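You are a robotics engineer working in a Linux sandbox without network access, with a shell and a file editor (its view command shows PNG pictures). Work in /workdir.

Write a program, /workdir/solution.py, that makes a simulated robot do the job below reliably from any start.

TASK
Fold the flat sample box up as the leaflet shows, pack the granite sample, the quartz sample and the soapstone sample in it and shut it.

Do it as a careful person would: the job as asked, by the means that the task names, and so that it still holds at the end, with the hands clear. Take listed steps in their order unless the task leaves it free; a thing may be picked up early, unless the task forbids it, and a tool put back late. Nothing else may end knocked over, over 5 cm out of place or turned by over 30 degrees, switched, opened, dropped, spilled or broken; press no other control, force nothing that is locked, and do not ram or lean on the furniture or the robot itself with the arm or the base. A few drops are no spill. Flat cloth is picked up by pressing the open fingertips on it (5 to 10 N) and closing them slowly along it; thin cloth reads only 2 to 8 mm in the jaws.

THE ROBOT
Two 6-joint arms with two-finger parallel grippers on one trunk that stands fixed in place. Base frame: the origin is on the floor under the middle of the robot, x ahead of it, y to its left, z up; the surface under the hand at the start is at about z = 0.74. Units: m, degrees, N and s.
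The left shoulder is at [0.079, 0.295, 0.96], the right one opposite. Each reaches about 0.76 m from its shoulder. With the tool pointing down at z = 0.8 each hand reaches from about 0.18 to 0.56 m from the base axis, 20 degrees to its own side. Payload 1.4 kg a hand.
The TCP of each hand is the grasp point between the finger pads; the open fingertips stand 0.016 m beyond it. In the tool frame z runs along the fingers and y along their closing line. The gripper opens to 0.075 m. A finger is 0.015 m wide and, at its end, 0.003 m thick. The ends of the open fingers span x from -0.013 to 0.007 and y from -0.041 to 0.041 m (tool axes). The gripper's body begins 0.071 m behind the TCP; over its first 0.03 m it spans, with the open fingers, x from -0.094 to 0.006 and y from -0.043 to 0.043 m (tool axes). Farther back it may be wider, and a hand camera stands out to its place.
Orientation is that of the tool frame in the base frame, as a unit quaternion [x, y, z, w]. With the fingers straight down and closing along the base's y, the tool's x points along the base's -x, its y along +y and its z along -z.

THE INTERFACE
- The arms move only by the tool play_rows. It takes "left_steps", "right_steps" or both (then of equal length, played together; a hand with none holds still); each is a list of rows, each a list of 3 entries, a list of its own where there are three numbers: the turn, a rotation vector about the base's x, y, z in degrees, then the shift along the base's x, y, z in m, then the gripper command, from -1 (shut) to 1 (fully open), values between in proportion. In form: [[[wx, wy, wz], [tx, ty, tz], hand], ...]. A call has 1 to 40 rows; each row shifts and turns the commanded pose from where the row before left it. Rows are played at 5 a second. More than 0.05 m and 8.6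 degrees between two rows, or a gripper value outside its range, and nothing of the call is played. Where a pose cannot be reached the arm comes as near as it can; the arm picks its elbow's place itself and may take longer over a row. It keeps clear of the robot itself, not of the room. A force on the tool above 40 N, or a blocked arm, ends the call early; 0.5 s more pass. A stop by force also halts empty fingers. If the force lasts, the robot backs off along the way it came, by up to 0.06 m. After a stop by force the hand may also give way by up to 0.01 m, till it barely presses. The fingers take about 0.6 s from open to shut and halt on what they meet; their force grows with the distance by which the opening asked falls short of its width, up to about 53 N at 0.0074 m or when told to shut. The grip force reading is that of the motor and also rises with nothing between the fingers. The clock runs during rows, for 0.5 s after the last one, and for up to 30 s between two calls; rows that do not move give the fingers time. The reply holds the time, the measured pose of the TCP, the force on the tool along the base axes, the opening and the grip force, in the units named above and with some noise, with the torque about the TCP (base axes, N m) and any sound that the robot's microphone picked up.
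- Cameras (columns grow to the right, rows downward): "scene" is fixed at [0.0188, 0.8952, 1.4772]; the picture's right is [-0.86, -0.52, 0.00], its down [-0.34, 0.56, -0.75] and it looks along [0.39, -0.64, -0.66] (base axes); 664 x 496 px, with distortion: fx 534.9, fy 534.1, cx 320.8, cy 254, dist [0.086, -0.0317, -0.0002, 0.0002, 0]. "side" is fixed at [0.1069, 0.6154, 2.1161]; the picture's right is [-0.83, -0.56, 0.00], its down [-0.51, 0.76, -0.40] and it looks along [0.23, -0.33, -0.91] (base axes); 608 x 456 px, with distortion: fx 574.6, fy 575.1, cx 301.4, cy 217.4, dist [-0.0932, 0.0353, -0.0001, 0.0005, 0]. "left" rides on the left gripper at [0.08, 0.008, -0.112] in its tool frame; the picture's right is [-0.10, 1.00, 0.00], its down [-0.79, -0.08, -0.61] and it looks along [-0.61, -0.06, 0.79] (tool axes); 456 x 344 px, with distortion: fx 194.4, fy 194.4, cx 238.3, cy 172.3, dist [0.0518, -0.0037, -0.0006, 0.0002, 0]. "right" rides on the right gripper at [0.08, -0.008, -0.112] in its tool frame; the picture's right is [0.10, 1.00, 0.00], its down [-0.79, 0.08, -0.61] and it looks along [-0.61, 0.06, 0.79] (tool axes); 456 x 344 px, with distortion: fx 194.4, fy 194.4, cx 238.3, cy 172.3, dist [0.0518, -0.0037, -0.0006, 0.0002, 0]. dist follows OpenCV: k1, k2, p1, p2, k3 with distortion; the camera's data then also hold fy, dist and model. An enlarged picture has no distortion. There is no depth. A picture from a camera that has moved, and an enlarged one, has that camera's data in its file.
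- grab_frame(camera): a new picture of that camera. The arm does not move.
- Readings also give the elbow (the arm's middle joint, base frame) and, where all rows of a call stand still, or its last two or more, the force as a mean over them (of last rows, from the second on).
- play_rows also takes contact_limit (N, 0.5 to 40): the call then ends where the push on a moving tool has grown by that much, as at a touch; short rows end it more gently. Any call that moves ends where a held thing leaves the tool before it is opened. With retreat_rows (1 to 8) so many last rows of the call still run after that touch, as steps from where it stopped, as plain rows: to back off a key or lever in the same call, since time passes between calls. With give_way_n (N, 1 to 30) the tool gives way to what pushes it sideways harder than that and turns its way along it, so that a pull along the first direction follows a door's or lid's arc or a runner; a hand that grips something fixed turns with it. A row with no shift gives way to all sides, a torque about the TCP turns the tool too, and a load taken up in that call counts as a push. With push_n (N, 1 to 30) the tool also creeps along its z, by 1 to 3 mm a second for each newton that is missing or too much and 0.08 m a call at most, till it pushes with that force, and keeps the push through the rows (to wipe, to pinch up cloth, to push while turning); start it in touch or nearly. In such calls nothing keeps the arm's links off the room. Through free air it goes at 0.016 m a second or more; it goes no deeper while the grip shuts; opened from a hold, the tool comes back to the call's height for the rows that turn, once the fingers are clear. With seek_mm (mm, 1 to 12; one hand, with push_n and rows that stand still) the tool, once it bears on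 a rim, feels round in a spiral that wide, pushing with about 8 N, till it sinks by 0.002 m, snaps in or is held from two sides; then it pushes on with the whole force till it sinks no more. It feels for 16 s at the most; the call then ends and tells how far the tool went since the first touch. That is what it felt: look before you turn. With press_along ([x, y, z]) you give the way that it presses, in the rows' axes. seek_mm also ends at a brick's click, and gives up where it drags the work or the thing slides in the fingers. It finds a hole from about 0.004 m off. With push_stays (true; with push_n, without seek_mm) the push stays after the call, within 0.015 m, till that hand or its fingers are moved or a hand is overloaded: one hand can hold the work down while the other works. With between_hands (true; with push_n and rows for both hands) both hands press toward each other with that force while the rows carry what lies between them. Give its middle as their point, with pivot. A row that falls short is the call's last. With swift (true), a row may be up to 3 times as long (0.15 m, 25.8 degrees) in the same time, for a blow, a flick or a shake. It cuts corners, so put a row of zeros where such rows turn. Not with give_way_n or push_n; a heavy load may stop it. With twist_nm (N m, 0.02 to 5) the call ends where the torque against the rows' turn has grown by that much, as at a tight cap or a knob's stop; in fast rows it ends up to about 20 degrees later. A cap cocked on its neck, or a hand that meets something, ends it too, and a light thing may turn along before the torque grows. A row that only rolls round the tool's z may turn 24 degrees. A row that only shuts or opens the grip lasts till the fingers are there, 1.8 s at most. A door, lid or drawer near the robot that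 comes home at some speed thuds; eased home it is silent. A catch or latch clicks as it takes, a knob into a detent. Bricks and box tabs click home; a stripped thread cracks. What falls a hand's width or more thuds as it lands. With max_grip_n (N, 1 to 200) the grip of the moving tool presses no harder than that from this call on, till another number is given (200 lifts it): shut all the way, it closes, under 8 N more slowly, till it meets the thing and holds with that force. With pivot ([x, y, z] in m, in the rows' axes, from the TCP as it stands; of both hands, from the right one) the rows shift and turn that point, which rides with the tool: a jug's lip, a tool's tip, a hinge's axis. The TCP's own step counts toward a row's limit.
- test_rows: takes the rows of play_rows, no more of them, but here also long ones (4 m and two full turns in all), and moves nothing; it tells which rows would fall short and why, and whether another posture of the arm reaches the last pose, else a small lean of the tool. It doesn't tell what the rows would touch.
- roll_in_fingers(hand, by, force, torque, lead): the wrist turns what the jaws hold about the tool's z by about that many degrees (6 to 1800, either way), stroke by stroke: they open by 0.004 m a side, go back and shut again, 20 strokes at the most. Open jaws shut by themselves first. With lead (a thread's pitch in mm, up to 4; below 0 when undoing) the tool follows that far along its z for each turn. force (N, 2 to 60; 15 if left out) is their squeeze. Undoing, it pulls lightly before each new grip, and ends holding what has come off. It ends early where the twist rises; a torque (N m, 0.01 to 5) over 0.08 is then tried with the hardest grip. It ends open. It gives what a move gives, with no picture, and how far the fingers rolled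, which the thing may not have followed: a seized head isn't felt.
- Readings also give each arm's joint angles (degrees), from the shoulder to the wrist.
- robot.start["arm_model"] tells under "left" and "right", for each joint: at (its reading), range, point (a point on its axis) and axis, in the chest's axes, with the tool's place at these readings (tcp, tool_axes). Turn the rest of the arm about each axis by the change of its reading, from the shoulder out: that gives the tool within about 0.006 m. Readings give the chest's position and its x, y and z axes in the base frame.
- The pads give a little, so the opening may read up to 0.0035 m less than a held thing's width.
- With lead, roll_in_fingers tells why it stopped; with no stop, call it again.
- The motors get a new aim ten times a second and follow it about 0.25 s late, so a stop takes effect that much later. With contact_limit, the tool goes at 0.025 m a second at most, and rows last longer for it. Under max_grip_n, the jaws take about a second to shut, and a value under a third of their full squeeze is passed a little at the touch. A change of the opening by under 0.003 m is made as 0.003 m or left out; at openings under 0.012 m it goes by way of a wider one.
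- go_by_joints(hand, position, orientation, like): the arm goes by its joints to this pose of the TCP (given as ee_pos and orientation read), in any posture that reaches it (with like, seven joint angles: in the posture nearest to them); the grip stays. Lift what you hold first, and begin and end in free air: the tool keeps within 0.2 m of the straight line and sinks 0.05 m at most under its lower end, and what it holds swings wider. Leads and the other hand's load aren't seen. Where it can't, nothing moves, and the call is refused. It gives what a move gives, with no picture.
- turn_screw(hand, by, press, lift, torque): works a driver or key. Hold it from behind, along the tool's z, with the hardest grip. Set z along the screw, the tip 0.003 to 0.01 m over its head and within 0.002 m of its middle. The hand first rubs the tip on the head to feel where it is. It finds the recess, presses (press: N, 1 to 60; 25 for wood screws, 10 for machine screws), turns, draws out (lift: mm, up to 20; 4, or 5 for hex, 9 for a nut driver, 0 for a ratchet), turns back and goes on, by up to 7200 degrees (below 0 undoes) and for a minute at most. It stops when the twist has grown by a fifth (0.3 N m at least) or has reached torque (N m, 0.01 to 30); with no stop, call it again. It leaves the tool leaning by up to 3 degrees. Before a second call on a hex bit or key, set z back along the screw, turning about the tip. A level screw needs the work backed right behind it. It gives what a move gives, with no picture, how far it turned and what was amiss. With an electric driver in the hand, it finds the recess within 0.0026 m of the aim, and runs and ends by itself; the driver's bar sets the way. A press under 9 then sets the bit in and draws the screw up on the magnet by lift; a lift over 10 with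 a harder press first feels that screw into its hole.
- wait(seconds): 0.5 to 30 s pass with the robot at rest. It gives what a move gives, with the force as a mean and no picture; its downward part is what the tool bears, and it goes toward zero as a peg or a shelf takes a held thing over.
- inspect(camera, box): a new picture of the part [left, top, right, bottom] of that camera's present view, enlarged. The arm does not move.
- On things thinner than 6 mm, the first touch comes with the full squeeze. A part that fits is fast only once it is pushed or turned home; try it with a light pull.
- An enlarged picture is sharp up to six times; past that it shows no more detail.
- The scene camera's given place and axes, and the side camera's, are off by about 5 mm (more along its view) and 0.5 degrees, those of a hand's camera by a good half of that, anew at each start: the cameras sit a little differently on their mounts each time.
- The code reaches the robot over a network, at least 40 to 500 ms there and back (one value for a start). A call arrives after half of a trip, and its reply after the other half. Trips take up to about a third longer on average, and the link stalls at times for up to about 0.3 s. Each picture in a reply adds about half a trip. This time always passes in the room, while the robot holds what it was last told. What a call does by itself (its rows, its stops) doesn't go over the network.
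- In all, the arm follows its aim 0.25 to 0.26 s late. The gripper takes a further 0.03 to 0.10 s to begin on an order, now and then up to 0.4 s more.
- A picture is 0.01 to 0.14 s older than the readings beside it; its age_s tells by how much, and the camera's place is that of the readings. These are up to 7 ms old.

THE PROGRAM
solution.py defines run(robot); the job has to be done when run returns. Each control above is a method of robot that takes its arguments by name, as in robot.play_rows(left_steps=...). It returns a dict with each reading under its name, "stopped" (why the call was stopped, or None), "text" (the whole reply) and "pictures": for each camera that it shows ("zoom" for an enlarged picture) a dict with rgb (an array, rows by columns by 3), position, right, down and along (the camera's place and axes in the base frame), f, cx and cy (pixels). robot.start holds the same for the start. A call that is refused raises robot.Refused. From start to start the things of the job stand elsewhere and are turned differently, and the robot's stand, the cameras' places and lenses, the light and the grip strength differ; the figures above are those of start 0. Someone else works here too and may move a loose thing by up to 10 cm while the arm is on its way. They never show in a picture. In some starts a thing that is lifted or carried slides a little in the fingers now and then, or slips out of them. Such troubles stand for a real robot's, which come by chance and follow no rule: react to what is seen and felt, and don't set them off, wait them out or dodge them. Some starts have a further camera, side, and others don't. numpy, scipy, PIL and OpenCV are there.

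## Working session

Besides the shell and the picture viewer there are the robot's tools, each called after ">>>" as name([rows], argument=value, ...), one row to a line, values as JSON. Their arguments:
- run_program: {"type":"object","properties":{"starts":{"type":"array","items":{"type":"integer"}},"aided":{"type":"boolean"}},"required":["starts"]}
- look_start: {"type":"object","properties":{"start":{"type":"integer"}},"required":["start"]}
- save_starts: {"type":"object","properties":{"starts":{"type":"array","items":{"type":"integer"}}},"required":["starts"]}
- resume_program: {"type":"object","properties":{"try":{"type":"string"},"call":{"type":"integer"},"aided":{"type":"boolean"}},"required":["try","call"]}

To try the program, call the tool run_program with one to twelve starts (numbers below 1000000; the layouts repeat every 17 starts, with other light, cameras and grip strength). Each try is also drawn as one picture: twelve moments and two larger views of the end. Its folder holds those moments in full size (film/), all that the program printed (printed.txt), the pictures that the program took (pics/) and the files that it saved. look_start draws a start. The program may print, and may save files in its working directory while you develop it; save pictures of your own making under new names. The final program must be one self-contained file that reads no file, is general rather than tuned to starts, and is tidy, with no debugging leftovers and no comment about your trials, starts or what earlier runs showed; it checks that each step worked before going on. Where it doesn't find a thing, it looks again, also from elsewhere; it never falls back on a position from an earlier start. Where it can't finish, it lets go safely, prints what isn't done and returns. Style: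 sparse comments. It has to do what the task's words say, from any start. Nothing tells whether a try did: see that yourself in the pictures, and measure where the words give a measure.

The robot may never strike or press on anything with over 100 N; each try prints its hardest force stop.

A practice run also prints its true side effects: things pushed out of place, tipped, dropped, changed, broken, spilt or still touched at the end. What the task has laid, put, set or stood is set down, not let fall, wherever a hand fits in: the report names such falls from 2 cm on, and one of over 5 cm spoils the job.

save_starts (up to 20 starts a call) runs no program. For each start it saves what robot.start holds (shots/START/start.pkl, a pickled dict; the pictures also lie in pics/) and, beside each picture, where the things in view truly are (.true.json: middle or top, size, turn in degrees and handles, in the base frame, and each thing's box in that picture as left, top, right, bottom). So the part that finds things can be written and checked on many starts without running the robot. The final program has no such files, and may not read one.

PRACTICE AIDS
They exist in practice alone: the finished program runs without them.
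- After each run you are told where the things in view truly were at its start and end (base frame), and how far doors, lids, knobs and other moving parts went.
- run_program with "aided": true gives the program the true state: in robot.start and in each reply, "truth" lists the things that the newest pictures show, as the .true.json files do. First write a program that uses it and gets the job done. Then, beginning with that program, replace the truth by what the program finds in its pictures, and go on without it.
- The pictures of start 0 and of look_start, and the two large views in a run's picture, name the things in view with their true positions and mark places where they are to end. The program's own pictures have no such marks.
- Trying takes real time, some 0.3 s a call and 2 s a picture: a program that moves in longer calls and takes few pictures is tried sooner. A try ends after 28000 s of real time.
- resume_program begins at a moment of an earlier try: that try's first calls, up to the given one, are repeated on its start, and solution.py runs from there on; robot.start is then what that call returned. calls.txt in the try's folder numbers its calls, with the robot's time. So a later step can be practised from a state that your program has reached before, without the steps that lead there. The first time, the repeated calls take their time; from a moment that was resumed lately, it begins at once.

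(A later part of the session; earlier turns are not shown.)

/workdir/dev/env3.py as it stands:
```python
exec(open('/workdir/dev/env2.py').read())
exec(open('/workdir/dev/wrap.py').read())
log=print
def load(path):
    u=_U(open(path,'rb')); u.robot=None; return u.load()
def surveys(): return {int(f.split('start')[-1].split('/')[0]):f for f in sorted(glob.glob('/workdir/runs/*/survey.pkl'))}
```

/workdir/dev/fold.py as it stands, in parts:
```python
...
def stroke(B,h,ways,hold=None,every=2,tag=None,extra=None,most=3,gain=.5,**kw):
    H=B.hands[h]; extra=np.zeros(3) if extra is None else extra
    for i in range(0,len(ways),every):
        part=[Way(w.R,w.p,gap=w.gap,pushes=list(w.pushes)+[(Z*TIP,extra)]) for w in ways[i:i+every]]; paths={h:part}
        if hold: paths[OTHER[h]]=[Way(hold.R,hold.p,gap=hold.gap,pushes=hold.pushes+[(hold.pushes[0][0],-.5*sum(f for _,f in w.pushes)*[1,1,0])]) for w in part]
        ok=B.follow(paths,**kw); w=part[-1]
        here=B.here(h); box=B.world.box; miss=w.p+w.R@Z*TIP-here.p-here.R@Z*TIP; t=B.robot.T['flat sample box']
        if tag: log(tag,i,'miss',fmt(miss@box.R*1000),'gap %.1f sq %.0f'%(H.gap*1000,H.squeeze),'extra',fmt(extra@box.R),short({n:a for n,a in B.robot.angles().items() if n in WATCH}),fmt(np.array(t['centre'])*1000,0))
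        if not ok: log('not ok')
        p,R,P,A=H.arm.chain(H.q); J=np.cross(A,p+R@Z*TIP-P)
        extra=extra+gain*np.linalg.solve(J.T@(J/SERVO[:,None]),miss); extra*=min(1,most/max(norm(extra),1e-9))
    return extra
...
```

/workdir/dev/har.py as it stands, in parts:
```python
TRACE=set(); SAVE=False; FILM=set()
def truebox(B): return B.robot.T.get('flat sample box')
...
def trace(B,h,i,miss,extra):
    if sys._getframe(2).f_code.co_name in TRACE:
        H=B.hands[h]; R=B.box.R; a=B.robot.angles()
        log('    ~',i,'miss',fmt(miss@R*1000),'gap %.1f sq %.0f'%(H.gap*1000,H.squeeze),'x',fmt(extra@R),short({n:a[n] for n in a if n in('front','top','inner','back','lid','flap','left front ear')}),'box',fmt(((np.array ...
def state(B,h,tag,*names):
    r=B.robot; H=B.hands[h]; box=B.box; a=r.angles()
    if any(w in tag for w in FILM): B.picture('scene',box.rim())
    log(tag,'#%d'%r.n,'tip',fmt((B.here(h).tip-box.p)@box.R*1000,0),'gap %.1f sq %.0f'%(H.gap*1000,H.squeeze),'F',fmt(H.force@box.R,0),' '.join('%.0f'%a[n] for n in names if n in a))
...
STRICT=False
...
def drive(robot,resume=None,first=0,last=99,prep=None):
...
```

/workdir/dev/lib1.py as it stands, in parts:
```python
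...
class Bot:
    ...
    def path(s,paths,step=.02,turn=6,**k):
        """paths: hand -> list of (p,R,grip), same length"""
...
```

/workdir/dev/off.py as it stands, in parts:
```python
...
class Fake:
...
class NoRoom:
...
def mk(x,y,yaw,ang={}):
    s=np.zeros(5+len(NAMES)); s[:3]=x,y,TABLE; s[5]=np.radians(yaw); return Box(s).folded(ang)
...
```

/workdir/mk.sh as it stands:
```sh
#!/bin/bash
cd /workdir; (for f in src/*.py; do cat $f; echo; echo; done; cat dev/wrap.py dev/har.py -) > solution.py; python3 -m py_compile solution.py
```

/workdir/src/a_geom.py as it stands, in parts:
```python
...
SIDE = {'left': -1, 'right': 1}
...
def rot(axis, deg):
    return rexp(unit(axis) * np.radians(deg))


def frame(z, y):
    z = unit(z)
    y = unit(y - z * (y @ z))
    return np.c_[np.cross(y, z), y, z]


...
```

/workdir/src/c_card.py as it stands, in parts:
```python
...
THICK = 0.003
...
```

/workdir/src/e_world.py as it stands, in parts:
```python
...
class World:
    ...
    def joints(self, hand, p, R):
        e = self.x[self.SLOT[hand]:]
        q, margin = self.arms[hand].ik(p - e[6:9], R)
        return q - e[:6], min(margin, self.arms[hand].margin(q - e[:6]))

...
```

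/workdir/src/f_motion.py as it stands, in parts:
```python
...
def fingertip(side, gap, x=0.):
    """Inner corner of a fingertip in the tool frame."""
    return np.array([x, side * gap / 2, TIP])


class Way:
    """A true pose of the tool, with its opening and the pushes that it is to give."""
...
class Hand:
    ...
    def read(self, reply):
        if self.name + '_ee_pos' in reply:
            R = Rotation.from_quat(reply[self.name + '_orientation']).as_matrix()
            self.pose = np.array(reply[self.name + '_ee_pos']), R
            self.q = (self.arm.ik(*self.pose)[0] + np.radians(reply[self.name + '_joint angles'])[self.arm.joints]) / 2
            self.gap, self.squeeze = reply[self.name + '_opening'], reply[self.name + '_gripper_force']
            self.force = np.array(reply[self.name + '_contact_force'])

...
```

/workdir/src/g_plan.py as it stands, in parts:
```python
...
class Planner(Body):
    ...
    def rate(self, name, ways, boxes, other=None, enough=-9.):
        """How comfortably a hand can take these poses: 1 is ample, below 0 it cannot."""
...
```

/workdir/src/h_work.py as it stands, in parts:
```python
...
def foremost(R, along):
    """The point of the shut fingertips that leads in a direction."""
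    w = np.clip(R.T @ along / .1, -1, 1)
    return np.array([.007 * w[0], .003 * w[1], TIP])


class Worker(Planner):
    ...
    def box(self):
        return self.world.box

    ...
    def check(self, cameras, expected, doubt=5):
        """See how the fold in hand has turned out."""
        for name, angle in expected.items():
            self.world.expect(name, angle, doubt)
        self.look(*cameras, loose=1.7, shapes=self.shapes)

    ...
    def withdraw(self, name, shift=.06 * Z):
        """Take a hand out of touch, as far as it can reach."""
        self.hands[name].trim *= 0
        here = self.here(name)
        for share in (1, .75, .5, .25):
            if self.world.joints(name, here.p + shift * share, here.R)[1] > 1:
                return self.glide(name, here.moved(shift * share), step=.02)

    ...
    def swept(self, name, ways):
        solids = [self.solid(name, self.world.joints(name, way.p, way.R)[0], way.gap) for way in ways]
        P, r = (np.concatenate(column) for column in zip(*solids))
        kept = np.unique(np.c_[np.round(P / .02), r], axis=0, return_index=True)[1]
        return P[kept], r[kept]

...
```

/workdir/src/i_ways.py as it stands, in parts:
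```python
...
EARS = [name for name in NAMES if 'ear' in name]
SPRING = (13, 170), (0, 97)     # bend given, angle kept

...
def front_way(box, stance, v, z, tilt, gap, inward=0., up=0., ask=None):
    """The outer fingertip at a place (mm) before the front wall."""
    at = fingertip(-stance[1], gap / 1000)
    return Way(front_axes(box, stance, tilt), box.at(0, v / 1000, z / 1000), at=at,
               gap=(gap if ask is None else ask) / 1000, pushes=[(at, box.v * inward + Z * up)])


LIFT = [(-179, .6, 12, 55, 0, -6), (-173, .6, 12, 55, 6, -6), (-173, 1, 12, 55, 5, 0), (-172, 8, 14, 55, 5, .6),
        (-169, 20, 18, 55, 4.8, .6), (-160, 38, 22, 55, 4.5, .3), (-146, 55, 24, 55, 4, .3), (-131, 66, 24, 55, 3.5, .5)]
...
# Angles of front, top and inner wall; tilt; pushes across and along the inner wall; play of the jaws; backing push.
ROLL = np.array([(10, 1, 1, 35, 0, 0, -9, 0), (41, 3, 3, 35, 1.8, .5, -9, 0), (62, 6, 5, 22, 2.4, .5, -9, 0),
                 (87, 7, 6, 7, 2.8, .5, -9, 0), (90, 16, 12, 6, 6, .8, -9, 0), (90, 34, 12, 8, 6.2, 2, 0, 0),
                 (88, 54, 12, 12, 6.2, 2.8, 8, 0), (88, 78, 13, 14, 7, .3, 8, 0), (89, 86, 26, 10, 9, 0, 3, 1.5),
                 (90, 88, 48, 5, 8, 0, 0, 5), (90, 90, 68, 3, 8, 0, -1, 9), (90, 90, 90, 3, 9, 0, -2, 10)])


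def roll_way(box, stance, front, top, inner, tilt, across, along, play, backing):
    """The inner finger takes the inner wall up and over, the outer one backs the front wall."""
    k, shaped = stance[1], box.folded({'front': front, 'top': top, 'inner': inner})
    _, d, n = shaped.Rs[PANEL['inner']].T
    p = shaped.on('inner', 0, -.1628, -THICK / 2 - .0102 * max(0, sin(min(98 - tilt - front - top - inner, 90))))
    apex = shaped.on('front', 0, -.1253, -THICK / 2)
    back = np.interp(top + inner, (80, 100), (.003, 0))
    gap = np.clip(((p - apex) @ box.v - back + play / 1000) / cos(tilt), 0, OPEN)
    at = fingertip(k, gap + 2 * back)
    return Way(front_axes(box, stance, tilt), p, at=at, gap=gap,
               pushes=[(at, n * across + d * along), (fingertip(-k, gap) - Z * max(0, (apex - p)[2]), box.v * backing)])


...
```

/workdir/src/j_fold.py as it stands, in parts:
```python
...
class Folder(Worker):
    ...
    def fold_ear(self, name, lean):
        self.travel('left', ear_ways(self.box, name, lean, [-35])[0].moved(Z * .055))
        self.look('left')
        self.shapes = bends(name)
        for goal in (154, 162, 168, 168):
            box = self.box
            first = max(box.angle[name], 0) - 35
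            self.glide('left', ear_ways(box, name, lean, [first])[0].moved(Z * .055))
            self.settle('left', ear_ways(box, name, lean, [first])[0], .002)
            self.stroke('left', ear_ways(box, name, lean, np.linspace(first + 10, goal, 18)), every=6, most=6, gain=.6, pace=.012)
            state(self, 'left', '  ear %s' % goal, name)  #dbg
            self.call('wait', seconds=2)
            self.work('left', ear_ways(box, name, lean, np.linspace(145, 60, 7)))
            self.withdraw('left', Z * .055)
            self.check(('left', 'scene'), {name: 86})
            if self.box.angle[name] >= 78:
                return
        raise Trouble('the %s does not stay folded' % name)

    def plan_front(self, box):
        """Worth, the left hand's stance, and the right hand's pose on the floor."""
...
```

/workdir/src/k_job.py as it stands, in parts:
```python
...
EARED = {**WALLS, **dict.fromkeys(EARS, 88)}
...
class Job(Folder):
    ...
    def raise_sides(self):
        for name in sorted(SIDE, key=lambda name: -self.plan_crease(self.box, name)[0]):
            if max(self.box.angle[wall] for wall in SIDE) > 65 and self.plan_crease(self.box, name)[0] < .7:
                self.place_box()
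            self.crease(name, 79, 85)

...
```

```bash
cd /workdir; python3 - <<'E'
import re
s=open('src/i_ways.py').read()
a=s.index('ROLL = np.array'); b=s.index('def roll_way')
s=s[:a]+'''ROLL = np.array([(10, 1, 1, 35, 0, 0, -9, 0), (41, 3, 3, 35, 1.8, .5, -9, 0), (62, 6, 5, 22, 2.4, .5, -9, 0),
                 (87, 7, 6, 7, 2.8, .5, -9, 0), (90, 16, 12, 6, 6, .8, -9, 0), (90, 34, 12, 8, 6.2, 1, 0, 0),
                 (90, 56, 12, 12, 6, .5, 8, 0), (90, 78, 13, 14, 7, -.5, 8, 0), (90, 86, 26, 10, 9, 0, 3, 1.5),
                 (90, 88, 48, 5, 8, 0, 0, 5), (90, 90, 68, 3, 8, 0, -1, 9), (90, 90, 90, 3, 9, 0, -2, 10)])


'''+s[b:]
open('src/i_ways.py','w').write(s)
E
./lg 063; ./lg 065 200; cat dev/curl.py | head -60
```

```text
#### 063_start0
crease left left (0, 0, 1) 1.00
  slack -1.2 sq 11
  bend left 0->36 #33 tip [-102 9 17] gap 63.2 sq 10 F [-6 -0 22] 38
  look #36 lesc 0.76 [-1 -0 -1] 13/14 sc 80 81 [16] 
    72 72 inset 26.5 true 75
  bend left 13->72 #44 tip [-97 2 21] gap 49.7 sq 1 F [-6 -2 19] 75
  look #47 lesc 0.62 [-1 -1 -1] 33/36 sc 79 79 [32] 
    94 94 inset 30.9 true 97
  bend left 33->94 #52 tip [-85 1 19] gap 45.0 sq 0 F [-7 -1 23] 97
  look #55 lesc 0.64 [-1 -1 0] 45/48 sc 94 94 [44] 
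    130 126 inset 34.1 true 126
    151 143 inset 31.5 true 140
    151 147 inset 30.7 true 143
  bend left 45->147 #62 tip [-73 2 12] gap 18.2 sq 6 F [-5 -1 22] 143
  look #65 lesc 0.61 [-1 -1 0] 79/80 sc 61 66 [80] 
    137 136 inset 45.6 true 134
    157 151 inset 42.3 true 146
    157 154 inset 41.2 true 150
  bend left 79->154 #75 tip [-63 6 13] gap 20.8 sq 4 F [-4 -1 20] 150
  look #78 lesc 0.59 [-1 -1 0] 85/86 sc 64 72 [88] 
crease right left (0, 0, -1) 1.00
  slack -2.3 sq 13
  bend right 0->36 #90 tip [87 2 9] gap 17.7 sq 0 F [4 1 16] 12
  look #93 lesc 0.68 [-1 -2 -1] 13/12 sc 59 59 [12] 
    72 72 inset 26.5 true 62
  bend right 13->72 #101 tip [90 4 21] gap 51.0 sq 5 F [7 2 21] 62
  look #104 lesc 0.55 [-1 -1 -1] 29/28 sc 46 54 [24] 
    89 89 inset 29.5 true 84
  bend right 29->89 #109 tip [87 2 20] gap 48.1 sq 0 F [6 1 24] 84
  look #112 lesc 0.60 [-1 -2 0] 45/41 sc 55 55 [40] 
    130 125 inset 35.0 true 119
    151 147 inset 34.4 true 138
    151 148 inset 34.3 true 138
  bend right 45->148 #121 tip [70 6 12] gap 20.0 sq 3 F [5 0 23] 138
  look #124 lesc 0.59 [-1 -1 0] 76/78 sc 46 48 [72] OFF rfe=-9 rbe=-8
  look #126 le 0.68 [-1 -2 1]   OFF rfe=-8 rbe=-7
    138 135 inset 44.9 true 134
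    159 152 inset 40.1 true 147
    159 156 inset 38.2 true 149
  bend right 76->156 #131 tip [65 0 13] gap 18.2 sq 8 F [5 0 21] 149
  look #134 lesc 0.60 [-2 -2 -1] 83/86 sc 52 52 [84] 
== checkpoint 1 raise the side walls (209s) call 135 t 226.0 | left=86 lfe=-16 lbe=-16 right=86 rfe=-11 rbe=-11
bench [0.36 0.34 -180.00] 0.64
drag left ('left', 0, 0, -1) 17 17 [-0.029 -0.137 79.318]
ears {'left front ear': 0, 'left back ear': 12, 'right front ear': 0, 'right back ear': 12} 0.80
  ear 154 #157 tip [-86 -49 17] gap 20.3 sq 1 F [-1 -2 -1] 155
  look #162 lesc 0.58 [-3 -4 0] 88/88 sc 18 18 [88] 
  ear 154 #169 tip [-88 56 19] gap 19.8 sq 1 F [0 0 -0] 153
  look #174 lesc 0.56 [-3 -4 0] 88/86 sc 17 18 [84] 
  ear 154 #182 tip [79 -37 20] gap 20.3 sq 0 F [-1 -2 -1] 165
  look #187 lesc 0.60 [-3 -3 -0] 93/94 sc 11 11 [4] 
  look #190 le 0.49 [-9 -1 1]   
  ear 154 #198 tip [82 40 20] gap 20.3 sq 0 F [-2 2 0] 159
  look #203 lesc 0.57 [-3 -4 -1] 91/90 sc 13 14 [92] 
== checkpoint 2 fold the ears in (376s) call 207 t 382.3 | inner=1 left=82 lfe=88 lbe=86 right=81 rfe=94 rbe=90
front (10, -1) 0.88
  lifted #226 tip [1 -108 79] gap 55.1 sq 1 F [-0 -7 2] 45 10 9
  look #229 lesc 0.61 [-3 -4 -0] 19/18 -2/1 -2/1 sc 82 81 [10 8 8] 
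    ~ 0 miss [-0.5 2.4 -0.6] gap 0.0 sq 41 x [0.0 0.0 0.0] front=26 top=2 inner=1
    ~ 2 miss [-0.8 1.0 -1.0] gap 0.0 sq 41 x [-0.1 0.3 -0.2] front=34 top=4 inner=3
    ~ 4 miss [-0.6 -0.1 -0.8] gap 0.0 sq 41 x [-0.2 0.4 -0.5] front=40 top=6 inner=4
    ~ 6 miss [-0.8 -1.8 -1.0] gap 0.0 sq 41 x [-0.3 0.5 -0.6] front=48 top=7 inner=6
    ~ 8 miss [-1.1 -3.2 -0.8] gap 0.0 sq 41 x [-0.3 0.4 -0.8] front=56 top=7 inner=6
    ~ 10 miss [-1.5 -3.4 -0.0] gap 0.0 sq 41 x [-0.4 0.1 -0.9] front=65 top=7 inner=6
    ~ 12 miss [-1.3 -2.2 1.2] gap 0.0 sq 41 x [-0.4 -0.1 -0.8] front=73 top=7 inner=6
    ~ 14 miss [-1.3 -2.7 2.0] gap 0.0 sq 41 x [-0.4 -0.3 -0.5] front=82 top=7 inner=6
    ~ 16 miss [-1.6 -3.0 1.9] gap 0.0 sq 41 x [-0.4 -0.5 0.0] front=90 top=7 inner=6
    ~ 18 miss [-1.6 -1.3 1.2] gap 0.0 sq 41 x [-0.3 -0.8 0.5] front=92 top=9 inner=7
    ~ 20 miss [-1.5 0.4 1.3] gap 7.0 sq 0 x [-0.3 -0.9 0.8] front=94 top=13 inner=10
    ~ 22 miss [-0.7 -0.1 0.4] gap 16.4 sq 0 x [-0.4 -0.8 1.2] front=94 top=18 inner=12
    ~ 24 miss [-0.6 -2.4 -0.5] gap 24.7 sq 0 x [-0.4 -0.8 1.3] front=95 top=26 inner=13
    ~ 26 miss [-0.6 -2.1 -1.0] gap 32.8 sq 0 x [-0.4 -1.0 1.1] front=96 top=34 inner=13
    ~ 28 miss [-0.8 -2.4 -0.4] gap 39.8 sq 0 x [-0.5 -1.2 0.7] front=95 top=45 inner=13
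    ~ 30 miss [-0.7 -1.8 -1.6] gap 42.9 sq 1 x [-0.5 -1.4 0.6] front=95 top=53 inner=13
    ~ 32 miss [-1.0 -0.3 -3.2] gap 46.3 sq 1 x [-0.6 -1.5 0.0] front=94 top=60 inner=13
   #256 play_rows STOP stopped in row 2 (right hand): the arm was blocked (hand on something outside) {}
TROUBLE the left hand met too much resistance
   at #256 front=94 top=62 inner=12 left=80 lfe=117 lbe=86 right=80 rfe=117 rbe=90
end front=94 top=62 inner=12 left=80 lfe=117 lbe=86 right=80 rfe=117 rbe=90
#### 065_start0
front (10, -1) 0.88
pin [-2 61 5] z [-0.26 -0.51 -0.82] y [-0.38 -0.73 0.57] q [59 70 57 19 90 87] r lag 233mm 36deg q[-0 12 4 19 6 -4] [-3 -3 26]
  lifted #224 tip [0 -107 80] gap 55.1 sq 2 F [-2 -7 0] 45 10 9
  look #227 lesc 0.61 [-3 -4 -0] 19/18 -2/1 -2/1 sc 81 81 [20 0 0] 
    ~ 0 miss [2.7 4.3 0.8] gap 0.0 sq 41 x [0.0 0.0 0.0] front=25 top=1 lfe=88 r lag 227mm 35deg q[-0 12 5 17 6 -3]
    ~ 2 miss [2.2 2.0 -1.7] gap 0.0 sq 41 x [0.2 0.3 0.0] front=34 top=4 inner=3 lfe=88 r lag 222mm 34deg q[-0 11 5 16 6 -3]
    ~ 4 miss [2.7 -0.5 -3.0] gap 0.0 sq 41 x [0.3 0.5 -0.4] front=41 top=6 inner=5 lfe=88 r lag 220mm 33deg q[-0 11 5 16 6 -3]
    ~ 6 miss [2.4 0.1 -1.6] gap 0.0 sq 40 x [0.5 0.6 -0.9] front=47 top=7 inner=6 lfe=88 r lag 216mm 32deg q[-0 11 5 15 6 -3]
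    ~ 8 miss [1.9 -2.3 -1.9] gap 0.0 sq 40 x [0.7 0.6 -1.1] front=57 top=7 inner=6 lfe=88 r lag 216mm 32deg q[0 11 5 15 6 -3]
    ~ 10 miss [-1.8 -4.0 0.6] gap 0.0 sq 41 x [0.8 0.4 -1.4] front=66 top=7 inner=6 lfe=88 r lag 216mm 32deg q[-0 11 5 15 6 -3]
    ~ 12 miss [-2.3 -4.8 1.9] gap 0.0 sq 41 x [0.8 0.1 -1.2] front=75 top=7 inner=6 lfe=88 r lag 217mm 32deg q[-0 11 5 16 6 -3]
    ~ 14 miss [-4.1 -3.3 1.6] gap 0.0 sq 40 x [0.8 -0.3 -0.7] front=83 top=7 inner=6 lfe=88 r lag 218mm 33deg q[-0 11 5 16 6 -3]
    ~ 16 miss [-4.4 -3.4 2.0] gap 0.0 sq 40 x [0.7 -0.5 -0.4] front=91 top=7 inner=6 lfe=91 r lag 216mm 33deg q[-0 11 5 16 6 -3]
    ~ 18 miss [-4.1 -2.3 1.5] gap 0.0 sq 41 x [0.5 -0.8 0.0] front=92 top=10 inner=8 lfe=106 r lag 213mm 31deg q[0 11 5 15 5 -3]
    ~ 20 miss [-4.3 -0.3 0.6] gap 7.0 sq 0 x [0.3 -0.9 0.2] front=93 top=14 inner=11 lfe=117 r lag 213mm 32deg q[0 11 5 15 5 -3]
    ~ 22 miss [-3.7 -3.6 1.0] gap 16.4 sq 0 x [0.0 -0.8 0.2] front=94 top=21 inner=13 lfe=124 r lag 214mm 32deg q[0 11 5 16 5 -3]
    ~ 24 miss [-3.0 -4.0 1.2] gap 26.0 sq 0 x [-0.1 -1.1 0.3] front=95 top=30 inner=13 lfe=125 r lag 221mm 33deg q[0 11 5 16 5 -3]
    ~ 26 miss [-3.5 -3.1 -0.4] gap 33.0 sq 0 x [-0.2 -1.4 0.5] front=95 top=37 inner=13 lfe=123 r lag 224mm 34deg q[0 11 5 17 6 -3]
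    ~ 28 miss [-3.4 -2.9 0.3] gap 40.3 sq 1 x [-0.4 -1.6 0.2] front=94 top=48 inner=13 lfe=113 r lag 229mm 36deg q[-0 12 5 18 6 -3]
    ~ 30 miss [-3.8 -1.9 -0.7] gap 43.4 sq 1 x [-0.6 -1.8 0.1] front=94 top=56 inner=13 lfe=111 r lag 232mm 36deg q[-0 12 5 19 6 -3]
    ~ 32 miss [-4.3 -0.6 -3.0] gap 46.5 sq 2 x [-0.9 -1.9 -0.3] front=93 top=61 inner=13 lfe=113 r lag 235mm 37deg q[-0 12 5 19 6 -3]
   #252 play_rows STOP stopped in row 2 (right hand): the arm was blocked (hand on something outside) {}
TROUBLE the left hand met too much resistance
   at #252 front=93 top=65 inner=13 left=82 lfe=113 lbe=86 right=82 rfe=113 rbe=90
end front=93 top=65 inner=13 left=82 lfe=113 lbe=86 right=82 rfe=113 rbe=90
DEPTH={'left':.0428,'right':.0428,'left wing':.034,'right wing':.034,'flap':.034}
def curl(B,h,name,along=0,skew=0,k=None,target=163,stages=((36,13),),hold=1):
    W=B.world; H=B.hands[h]; robot=B.robot; L=DEPTH[name]; a=OPEN-.004-L
    def crease():
        piv,ax,out=W.box.hinge(name); return piv+ax*along,ax,out
    piv,ax,out=crease()
    def way(tau,gap,up=0,N=0,T=0*Z,ask=None,seat=0,P=0):
        R=rot(ax,tau)@rot(out,skew)@frame(-Z,k*out); x=.007*np.sign(-R[2,0])*min(1,abs(skew)/3)
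        inner,outer=fingertip(-k,gap,x),fingertip(k,gap,x)
        return Way(R,piv-out*a+Z*(.0015+up),at=inner+[0,-k*.003*np.clip(tau/5,0,1),0],gap=gap if ask is None else ask,pushes=[(inner,-Z*N-T),(outer,T-Z*seat-out*P)])
    def edge(th):
        e=np.array([a+L*cos(th)+.0015*sin(th),L*sin(th)-.0015*cos(th)-.0015]); return np.degrees(np.arctan2(e[1],e[0])),norm(e)
    lift=lambda th,T=6: rot(ax,th)@Z*T
    if k is None:
        m={}
        for k in(1,-1): m[k]=min(W.joints(h,w.p,w.R)[1] for w in(way(t,.06) for t in(0,25,46)))
        k=max(m,key=m.get); log(name,'margins',m)
    B.glide(h,B.here(h).moved(Z*max(0,.86-B.here(h).p[2])),pace=.04)
    travel0(B,h,way(-2.3,OPEN,.08)); W.disturb(); look0(B,[h]); piv,ax,out=crease()
    B.glide(h,way(-2.3,OPEN,.015)); look0(B,[h]); piv,ax,out=crease()
    B.settle(h,way(-2.3,OPEN,.004))
    B.follow({h:[way(-2.3,OPEN,0,3,seat=3),way(-2.3,OPEN,0,16,seat=8)]},pace=.01)
    rest=0; top=0
    for goal,squeeze in stages:
        for attempt in range(3):
            g0=edge(rest)[0]+2.3
            B.jaws(h,0,max_grip_n=squeeze+(0,-3,2)[attempt]); seen=[(H.gap,H.squeeze)]; th=rest
            while th<goal:
                ths=th+np.arange(1,7); ways=[way(edge(t)[0]-g0,edge(t)[1]*cos(g0),0,25,lift(t,6*min(1,(t-rest)/4)),0,P=8*min(1,(t-rest)/6)) for t in ths]
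                B.follow({h:ways},pace=.01); seen.append((H.gap,H.squeeze))
                if H.gap<seen[0][0]-(edge(rest)[1]-edge(ths[-1])[1])-.007: break
                th=ths[-1]
            top=max(top,th)
            state(B,h,'top'); B.follow({h:[way(edge(th)[0]-g0,OPEN,0,18)]},max_grip_n=200)
            B.follow({h:[way(t,OPEN,0,12) for t in np.linspace(edge(th)[0]-g0,-2.3,4)[1:]]+[way(-2.3,OPEN,0,16,seat=6)]})
            state(B,h,'%s stage %d got %d %s'%(name,goal,th,' '.join('%.1f/%.0f'%(g*1000,s) for g,s in seen)))
            rest=robot.angles()[name]
            if top>=goal-7: break
    checkpoint(B,'pried '+name)
    g0=edge(rest)[0]+2.3; ways=[]
    for t in np.arange(rest,100,3):
        tau=min(edge(t)[0]-g0,46); gap=edge(t)[1]*cos(edge(t)[0]-tau)
        ways.append(way(tau,gap,0,25,lift(t,6*min(1,(t-rest)/20)),gap-.002,P=8*min(1,(t-rest)/15)))
    B.follow({h:ways[:12]},pace=.01); state(B,h,'mid'); B.follow({h:ways[12:]},pace=.01); state(B,h,'up')
    last=(a*sin(180-target))/sin(46+180-target)
    B.follow({h:[way(46,g,0,25,lift(100),P=7) for g in np.arange(gap,last,-.003).tolist()+[last]]},pace=.01); state(B,h,'shut %.1f'%(last*1000))
    B.call('wait',seconds=hold)
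    B.follow({h:[way(46,g,0,18,lift(100,3),P=2) for g in(.02,.03,.04,.05)]+[way(t,.06,0,n) for t,n in ((35,12),(25,6),(12,2),(5,0))]})
    B.glide(h,B.here(h).moved(Z*.06)); state(B,h,'end')
    W.disturb(); W.expect(name,85,8); look0(B,[h,'scene']); checkpoint(B,name)
```

View /workdir/start0/pics/000_scene.png

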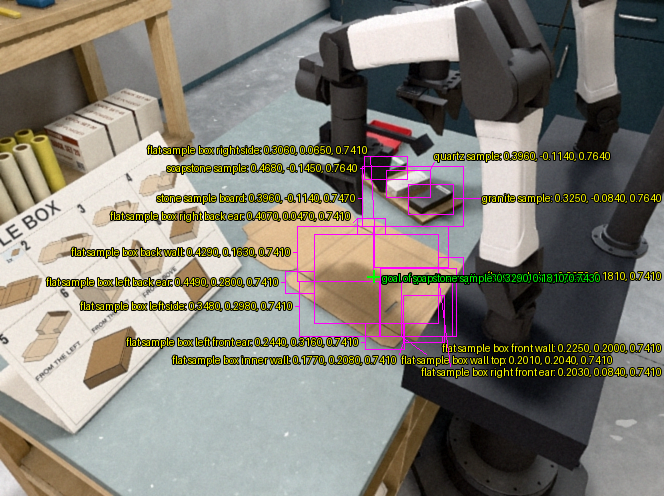

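```bash
cd /workdir; sed -i "s/self.crease(name, 79, 85)/self.crease(name, 87, 92)/" src/k_job.py
python3 - <<'E'
s=open('dev/har.py').read()
s=s.replace("if n in('front','top','inner','back','lid','flap','left front ear')})","if n in WATCH})")
s=s.replace("TRACE=set(); SAVE=False;","WATCH=('front','top','inner','back','lid','flap','left front ear'); TRACE=set(); SAVE=False;")
open('dev/har.py','w').write(s)
s=open('src/j_fold.py').read()
s=s.replace("state(self, 'left', '  ear %s' % goal, name)  #dbg","state(self, 'left', '  ear %s' % goal, name, 'left', 'right')  #dbg")
s=s.replace("""            self.withdraw('left', Z * .055)
            self.check(('left', 'scene'), {name: 86})""","""            state(self, 'left', '  released', name, 'left', 'right')  #dbg
            self.withdraw('left', Z * .055)
            self.check(('left', 'scene'), {name: 86})""")
open('src/j_fold.py','w').write(s)
E
./mk.sh <<'E'
SAVE=True; STRICT=True; TRACE={'fold_ear'}; WATCH=('left','right')+tuple(EARS)
def run(robot): drive(robot,('059',21),1,2)
E
```

```text
(no output)
```

>>> resume_program(try="059_start0", call=21, aided=true)

```text
start 0: the program ran to its end; ended at 391 s after 195 calls; force stops 0; side effects: none; picture: runs/072_start0/film.png
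truly, at the start (base frame, m): flat sample box middle [0.327, 0.181, 0.741], turned -100.0 degrees; granite sample middle [0.325, -0.084, 0.764], turned -21.0 degrees; flat sample box inside top [0.329, 0.181, 0.743], turned -100.0 degrees; quartz sample middle [0.396, -0.114, 0.764], turned -26.0 degrees; soapstone sample middle [0.468, -0.145, 0.764], turned -22.0 degrees; stone sample board middle [0.396, -0.114, 0.747], turned -23.0 degrees; flat sample box left side middle [0.348, 0.298, 0.741], turned to 0.0 degrees (shut 90.0, open 0.0); flat sample box back wall middle [0.429, 0.163, 0.741], turned to -0.0 degrees (shut 90.0, open 0.0); flat sample box front wall middle [0.225, 0.2, 0.741], turned to -0.0 degrees (shut 90.0, open 0.0); flat sample box left back ear middle [0.449, 0.28, 0.741], turned to 0.0 degrees (shut 90.0, open 0.0); flat sample box left front ear middle [0.244, 0.316, 0.741], turned to -0.0 degrees (shut 90.0, open 0.0); flat sample box wall top middle [0.201, 0.204, 0.741], turned to -0.0 degrees (shut 90.0, open 0.0); flat sample box right side middle [0.306, 0.065, 0.741], turned to 0.0 degrees (shut 90.0, open 0.0); flat sample box inner wall middle [0.177, 0.208, 0.741], turned to -0.0 degrees (shut 90.0, open 0.0); flat sample box right back ear middle [0.407, 0.047, 0.741], turned to 0.0 degrees (shut 90.0, open 0.0); flat sample box right front ear middle [0.203, 0.084, 0.741], turned to -0.0 degrees (shut 90.0, open 0.0)
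truly, at the end (base frame, m): flat sample box middle [0.365, 0.335, 0.742], turned 179.0 degrees; granite sample middle [0.325, -0.084, 0.764], turned -21.0 degrees; flat sample box inside top [0.365, 0.333, 0.743], turned 179.0 degrees; quartz sample middle [0.396, -0.114, 0.764], turned -26.0 degrees; soapstone sample middle [0.468, -0.145, 0.764], turned -22.0 degrees; flat sample box right front ear middle [0.295, 0.414, 0.765], turned to 91.0 degrees (shut 90.0, open 0.0); flat sample box right side middle [0.267, 0.336, 0.763], turned to 85.8 degrees (shut 90.0, open 0.0); flat sample box inner wall middle [0.367, 0.488, 0.742], turned to 1.3 degrees (shut 90.0, open 0.0); flat sample box wall top middle [0.366, 0.463, 0.742], turned to 1.2 degrees (shut 90.0, open 0.0); flat sample box front wall middle [0.366, 0.438, 0.742], turned to -0.4 degrees (shut 90.0, open 0.0); scrap tray middle [0.55, -0.295, 0.753], turned -90.0 degrees; stone sample board middle [0.396, -0.114, 0.747], turned -23.0 degrees; flat sample box left front ear middle [0.438, 0.413, 0.766], turned to 88.7 degrees (shut 90.0, open 0.0); flat sample box right back ear middle [0.29, 0.257, 0.765], turned to 87.6 degrees (shut 90.0, open 0.0); flat sample box left side middle [0.464, 0.334, 0.763], turned to 83.8 degrees (shut 90.0, open 0.0); flat sample box back wall middle [0.363, 0.232, 0.742], turned to 0.1 degrees (shut 90.0, open 0.0)
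truly, parts that move: flat sample box left side turns from 90 (shut) to 0 (open) degrees: 0 at the start, 0 to 152.5 on the way, 83.8 at the end; flat sample box back wall turns from 90 (shut) to 0 (open) degrees: -0 at the start, -0.6 to 1.2 on the way, 0.1 at the end; flat sample box front wall turns from 90 (shut) to 0 (open) degrees: -0 at the start, -5.6 to 0.4 on the way, -0.4 at the end; flat sample box left back ear turns from 90 (shut) to 0 (open) degrees: 0 at the start, -42.1 to 153.9 on the way, 86.6 at the end; flat sample box left front ear turns from 90 (shut) to 0 (open) degrees: -0 at the start, -41.6 to 160.2 on the way, 88.7 at the end; flat sample box wall top turns from 90 (shut) to 0 (open) degrees: -0 at the start, -0 to 2.5 on the way, 1.2 at the end; flat sample box right side turns from 90 (shut) to 0 (open) degrees: 0 at the start, 0 to 161.4 on the way, 85.8 at the end; flat sample box inner wall turns from 90 (shut) to 0 (open) degrees: -0 at the start, -0 to 1.8 on the way, 1.3 at the end
DONE
```

```bash
cd /workdir; ./lg 072 150 | grep -v "^    [0-9]" | tail -42
```

```text
bench [0.36 0.34 -180.00] 0.64
drag left ('left', 0, 0, -1) 17 17 [-0.030 -0.139 79.411]
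  look #142 le 0.64 [-1 -1 -1]   OFF rbe=7
  look #150 lescsi 0.59 [-2 -4 0]   OFF rbe=6
ears {'left front ear': 0, 'left back ear': 12, 'right front ear': 0, 'right back ear': 12} 0.80
   relax #151 left [-0.5 0.0 -0.6 1.0 -0.3 0.2]
  look #153 ri 0.71 [-2 -2 -0]   OFF rbe=6
   relax #156 left [0.2 1.1 -1.3 0.1 0.2 0.3]
  look #157 le 0.90 [-2 -2 -0]   OFF rbe=6
    ~ 0 miss [7.4 2.8 0.3] gap 26.3 sq 0 x [0.0 0.0 0.0] left=96 lfe=24 lbe=-19 right=93 rfe=-35 rbe=-36 box [-2 -2]
    ~ 6 miss [6.3 2.2 0.1] gap 48.4 sq 0 x [0.7 0.1 0.6] left=92 lfe=104 lbe=-19 right=93 rfe=-35 rbe=-36 box [0 -2]
    ~ 12 miss [-3.1 1.9 1.4] gap 17.7 sq 0 x [1.3 0.2 1.2] left=91 lfe=159 lbe=-19 right=93 rfe=-35 rbe=-36 box [0 -2]
  ear 154 #164 tip [-87 -48 17] gap 17.7 sq 0 F [-4 -3 -1] 159 91 93
  released #166 tip [-81 -87 17] gap 41.3 sq 0 F [2 1 1] 90 85 93
  look #169 lesc 0.58 [-2 -4 -0] 91/89 sc 20 19 [88] OFF left=5 rbe=6
  look #171 le 0.67 [-1 -2 -0]   OFF left=5 rbe=6
    ~ 0 miss [5.6 -2.8 -3.0] gap 26.5 sq 0 x [0.0 0.0 0.0] left=92 lfe=89 lbe=30 right=93 rfe=-35 rbe=-36 box [-1 -2]
    ~ 6 miss [-0.4 1.9 -0.7] gap 48.1 sq 0 x [0.2 -0.2 -0.4] left=92 lfe=89 lbe=108 right=93 rfe=-35 rbe=-36 box [-1 -2]
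    ~ 12 miss [-1.1 -5.6 -0.9] gap 20.3 sq 0 x [0.1 -0.0 -0.7] left=87 lfe=89 lbe=154 right=93 rfe=-35 rbe=-36 box [-1 -2]
  ear 154 #179 tip [-89 54 19] gap 20.3 sq 0 F [3 2 1] 154 87 93
  released #181 tip [-83 93 19] gap 41.6 sq 0 F [3 -2 1] 87 84 93
  look #184 lesc 0.51 [-3 -4 -0] 86/87 sc 21 20 [88] OFF left=6 rbe=5
   relax #185 left [-0.8 -0.1 -0.2 -0.0 0.3 -0.0]
  look #186 le 0.55 [-1 -1 -1]   OFF left=6 rbe=5
    ~ 0 miss [-0.1 -0.4 -0.7] gap 26.8 sq 0 x [0.0 0.0 0.0] left=84 lfe=89 lbe=87 right=94 rfe=35 rbe=-36 box [-1 -1]
    ~ 6 miss [-5.4 26.1 -3.5] gap 47.3 sq 0 x [-0.1 -0.0 -0.5] left=84 lfe=89 lbe=87 right=96 rfe=55 rbe=-36 box [-7 -0]
    ~ 12 miss [11.7 -6.7 -1.7] gap 20.0 sq 0 x [-2.0 2.9 -3.1] left=84 lfe=89 lbe=87 right=87 rfe=160 rbe=-36 box [-10 1]
  ear 154 #193 tip [79 -40 20] gap 20.0 sq 0 F [-1 -3 -2] 160 84 87
  released #195 tip [84 -92 19] gap 41.3 sq 0 F [2 2 1] 91 84 86
  look #198 lesc 0.66 [-3 -3 -0] 92/91 sc 11 11 [88] OFF left=6 rbe=5
   relax #200 left [-0.5 0.8 0.2 0.5 0.3 -0.8]
  look #201 le 0.65 [-3 0 0]   OFF left=6 rbe=5
    ~ 0 miss [-2.7 2.8 1.1] gap 27.0 sq 0 x [0.0 0.0 0.0] left=84 lfe=89 lbe=87 right=92 rfe=91 rbe=43 box [-3 0]
    ~ 6 miss [0.0 1.1 -0.0] gap 47.6 sq 0 x [-0.0 0.3 0.6] left=84 lfe=89 lbe=87 right=92 rfe=91 rbe=109 box [-3 0]
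    ~ 12 miss [1.1 -4.6 -1.3] gap 19.5 sq 0 x [0.0 0.4 0.5] left=84 lfe=89 lbe=87 right=87 rfe=91 rbe=155 box [-3 0]
  ear 154 #207 tip [89 53 20] gap 19.5 sq 0 F [-2 2 -1] 155 84 87
  released #209 tip [83 94 18] gap 41.1 sq 0 F [1 -1 2] 88 84 86
  look #212 lesc 0.54 [-3 -4 0] 87/88 sc 17 18 [84] OFF left=6
   relax #213 left [0.1 0.9 -1.3 0.6 0.7 0.6]
   relax #216 right [-0.6 -0.6 -0.8 0.5 -0.8 -0.7]
== checkpoint 2 fold the ears in (392s) call 216 t 391.1 | top=1 inner=1 left=84 lfe=89 lbe=87 right=86 rfe=91 rbe=88
end top=1 inner=1 left=84 lfe=89 lbe=87 right=86 rfe=91 rbe=88
```

```bash
cd /workdir; sed -i "s/self.crease(name, 87, 92)/self.crease(name, 79, 85)/" src/k_job.py
python3 - <<'E'
s=open('src/i_ways.py').read()
s=s.replace('''LIFT = [''','''def prop_way(box, stance, u=.0955):
    """One finger pins the floor; the other, outside a side wall, has its pad at u and holds that wall upright."""
    wall, v, lean, k = stance
    R = rot(box.v, -2 * SIDE[wall]) @ rot(box.u, -lean) @ frame(-Z, k * SIDE[wall] * box.u)
    gap = u - PROP
    at = fingertip(-k, gap, foremost(R, -Z)[0])
    return Way(R, box.at(SIDE[wall] * PROP, v, THICK), at=at, gap=gap, pushes=[(at, -Z * 22)])


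LIFT = [''')
s=s.replace("SPRING = (13","PROP = .036\nSPRING = (13")
open('src/i_ways.py','w').write(s)
E
cat dev/off.py; cat > /tmp/t.py <<'E'
import sys; sys.path.insert(0,'/workdir/dev')
from off import *
E
```

```text
exec(open('/workdir/dev/env3.py').read())
def trace(*a): pass
def state(*a): pass
class Fake:
    def __init__(s,i): s.start=start(i); s.Refused=Exception
class NoRoom:
    def distance(s,P,tall=False): return np.full(P.shape[:-1],1.)
def mk(x,y,yaw,ang={}):
    s=np.zeros(5+len(NAMES)); s[:3]=x,y,TABLE; s[5]=np.radians(yaw); return Box(s).folded(ang)
WALLS={'left':84,'right':84}; EARED={**WALLS,**{n:88 for n in EARS}}
TRAY={n:90 for n in NAMES if 'ear' in n or n in('left','right','front','top','inner')}
READY={**TRAY,'left wing':92,'right wing':92,'flap':55}
def rateall(B,x,y,yaw):
    m=lambda a: mk(x,y,yaw,a); r=[B.plan_crease(m({}),n)[0] for n in SIDE]
    r+=[B.plan_ears(m(WALLS),EARS)[0],B.plan_front(m(EARED))[0]]
    r+=[B.plan_crease(m(TRAY),n)[0] for n in('left wing','right wing')]+[B.plan_crease(m({**READY,'flap':0}),'flap')[0]]
    r+=[B.plan_swing(m(READY))[0],B.plan_sweep(m(READY))[0]]
    b=m({**READY,'back':90,'lid':70}); r+=[B.rate('left',[horn_way(b,42),horn_way(b,-5)],[b,m(TRAY)])]
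    return np.array(r)
def log_stones(*a): pass
def log_stone(*a): pass
def job_of(i):
    B0,V,T=load('/tmp/sv%d.pkl'%i); B=Job(Fake(i)); B.world=B0.world; B.room=B0.room; B.hands=B0.hands; return B,V,T
def relax_log(*a): pass
```

```bash
cd /workdir; sed -i "s/^PROP = .036/PROP = .04/" src/i_ways.py; cat > /tmp/t.py <<'E'
exec(open('/workdir/dev/off.py').read())
B=Job(Fake(0)); B.room=NoRoom()
for pose in ((.36,.34,180),(.36,.35,-175),(.38,.38,175),(.33,.32,180)):
  box=mk(*pose,EARED)
  w,st,hold=B.plan_front(box); print(pose,'old %.2f'%w,st)
  keys = ROLL[[1, 4, 7, 11]]
  for st in ((10,-1),(0,-1),(0,1),(-10,1),(10,1)):
    ways=[front_way(box, st, *LIFT[0])] + [roll_way(box, st, *key) for key in keys]
    other=B.swept('left',ways); out=[]
    for s in itertools.product(SIDE,(.02,.04,.06),(10,20,28,35,42),(1,-1)):
        w=prop_way(box,s); v=B.rate('right',[w],[box],other)
        out.append((round(v,2),s,round(B.world.joints('right',w.p,w.R)[1]),round(B.rate('right',[w],[box],None),2)))
    print(st,'%.2f'%B.rate('left',ways,[box]),sorted(out,reverse=True)[:3])
E
OMP_NUM_THREADS=1 python3 /tmp/t.py | sed 's/np.float64//g'
```

```text
(0.36, 0.34, 180) old 0.87 (10, -1)
(10, -1) 1.00 [(1.0, ('right', 0.06, 42, 1), 13, 1.0), ((0.53), ('right', 0.04, 42, 1), 6, (0.53)), ((0.08), ('right', 0.06, 35, 1), 1, (0.08))]
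(0, -1) 0.68 [(1.0, ('right', 0.06, 42, 1), 13, 1.0), ((0.53), ('right', 0.04, 42, 1), 6, (0.53)), ((0.08), ('right', 0.06, 35, 1), 1, (0.08))]
(0, 1) -2.96 [(1.0, ('right', 0.06, 42, 1), 13, 1.0), ((0.53), ('right', 0.04, 42, 1), 6, (0.53)), ((0.08), ('right', 0.06, 35, 1), 1, (0.08))]
(-10, 1) -3.17 [(1.0, ('right', 0.06, 42, 1), 13, 1.0), ((0.53), ('right', 0.04, 42, 1), 6, (0.53)), ((0.08), ('right', 0.06, 35, 1), 1, (0.08))]
(10, 1) -2.78 [(1.0, ('right', 0.06, 42, 1), 13, 1.0), ((0.53), ('right', 0.04, 42, 1), 6, (0.53)), ((0.08), ('right', 0.06, 35, 1), 1, (0.08))]
(0.36, 0.35, -175) old 0.85 (0, -1)
(10, -1) 1.00 [((0.74), ('right', 0.06, 42, 1), 9, (0.74)), ((-0.06), ('right', 0.04, 42, 1), -1, (-0.06)), ((-1.04), ('right', 0.06, 35, 1), -13, (-1.04))]
(0, -1) 0.92 [((0.74), ('right', 0.06, 42, 1), 9, (0.74)), ((-0.06), ('right', 0.04, 42, 1), -1, (-0.06)), ((-1.04), ('right', 0.06, 35, 1), -13, (-1.04))]
(0, 1) -3.24 [((0.74), ('right', 0.06, 42, 1), 9, (0.74)), ((-0.06), ('right', 0.04, 42, 1), -1, (-0.06)), ((-1.04), ('right', 0.06, 35, 1), -13, (-1.04))]
(-10, 1) -3.41 [((0.74), ('right', 0.06, 42, 1), 9, (0.74)), ((-0.06), ('right', 0.04, 42, 1), -1, (-0.06)), ((-1.04), ('right', 0.06, 35, 1), -13, (-1.04))]
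(10, 1) -3.08 [((0.74), ('right', 0.06, 42, 1), 9, (0.74)), ((-0.06), ('right', 0.04, 42, 1), -1, (-0.06)), ((-1.04), ('right', 0.06, 35, 1), -13, (-1.04))]
(0.38, 0.38, 175) old 0.06 (10, -1)
(10, -1) 0.16 [((-1.41), ('right', 0.06, 42, 1), -17, (-1.41)), ((-2.67), ('right', 0.04, 42, 1), -32, (-2.67)), ((-2.81), ('left', 0.06, 35, 1), -34, (-2.81))]
(0, -1) -1.67 [((-1.41), ('right', 0.06, 42, 1), -17, (-1.41)), ((-2.67), ('right', 0.04, 42, 1), -32, (-2.67)), ((-2.81), ('left', 0.06, 35, 1), -34, (-2.81))]
(0, 1) -2.16 [((-1.41), ('right', 0.06, 42, 1), -17, (-1.41)), ((-2.67), ('right', 0.04, 42, 1), -32, (-2.67)), ((-2.81), ('left', 0.06, 35, 1), -34, (-2.81))]
(-10, 1) -2.42 [((-1.41), ('right', 0.06, 42, 1), -17, (-1.41)), ((-2.67), ('right', 0.04, 42, 1), -32, (-2.67)), ((-2.81), ('left', 0.06, 35, 1), -34, (-2.81))]
(10, 1) -1.95 [((-1.41), ('right', 0.06, 42, 1), -17, (-1.41)), ((-2.67), ('right', 0.04, 42, 1), -32, (-2.67)), ((-2.81), ('left', 0.06, 35, 1), -34, (-2.81))]
(0.33, 0.32, 180) old 0.88 (0, -1)
(10, -1) 1.00 [(1.0, ('right', 0.06, 42, 1), 22, 1.0), (1.0, ('right', 0.06, 35, 1), 14, 1.0), ((0.87), ('right', 0.04, 42, 1), 17, (0.87))]
(0, -1) 1.00 [(1.0, ('right', 0.06, 42, 1), 22, 1.0), (1.0, ('right', 0.06, 35, 1), 14, 1.0), ((0.87), ('right', 0.04, 42, 1), 17, (0.87))]
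(0, 1) -3.05 [(1.0, ('right', 0.06, 42, 1), 22, 1.0), (1.0, ('right', 0.06, 35, 1), 14, 1.0), ((0.87), ('right', 0.04, 42, 1), 17, (0.87))]
(-10, 1) -3.27 [(1.0, ('right', 0.06, 42, 1), 22, 1.0), (1.0, ('right', 0.06, 35, 1), 14, 1.0), ((0.87), ('right', 0.04, 42, 1), 17, (0.87))]
(10, 1) -2.84 [(1.0, ('right', 0.06, 42, 1), 22, 1.0), (1.0, ('right', 0.06, 35, 1), 14, 1.0), ((0.87), ('right', 0.04, 42, 1), 17, (0.87))]
```

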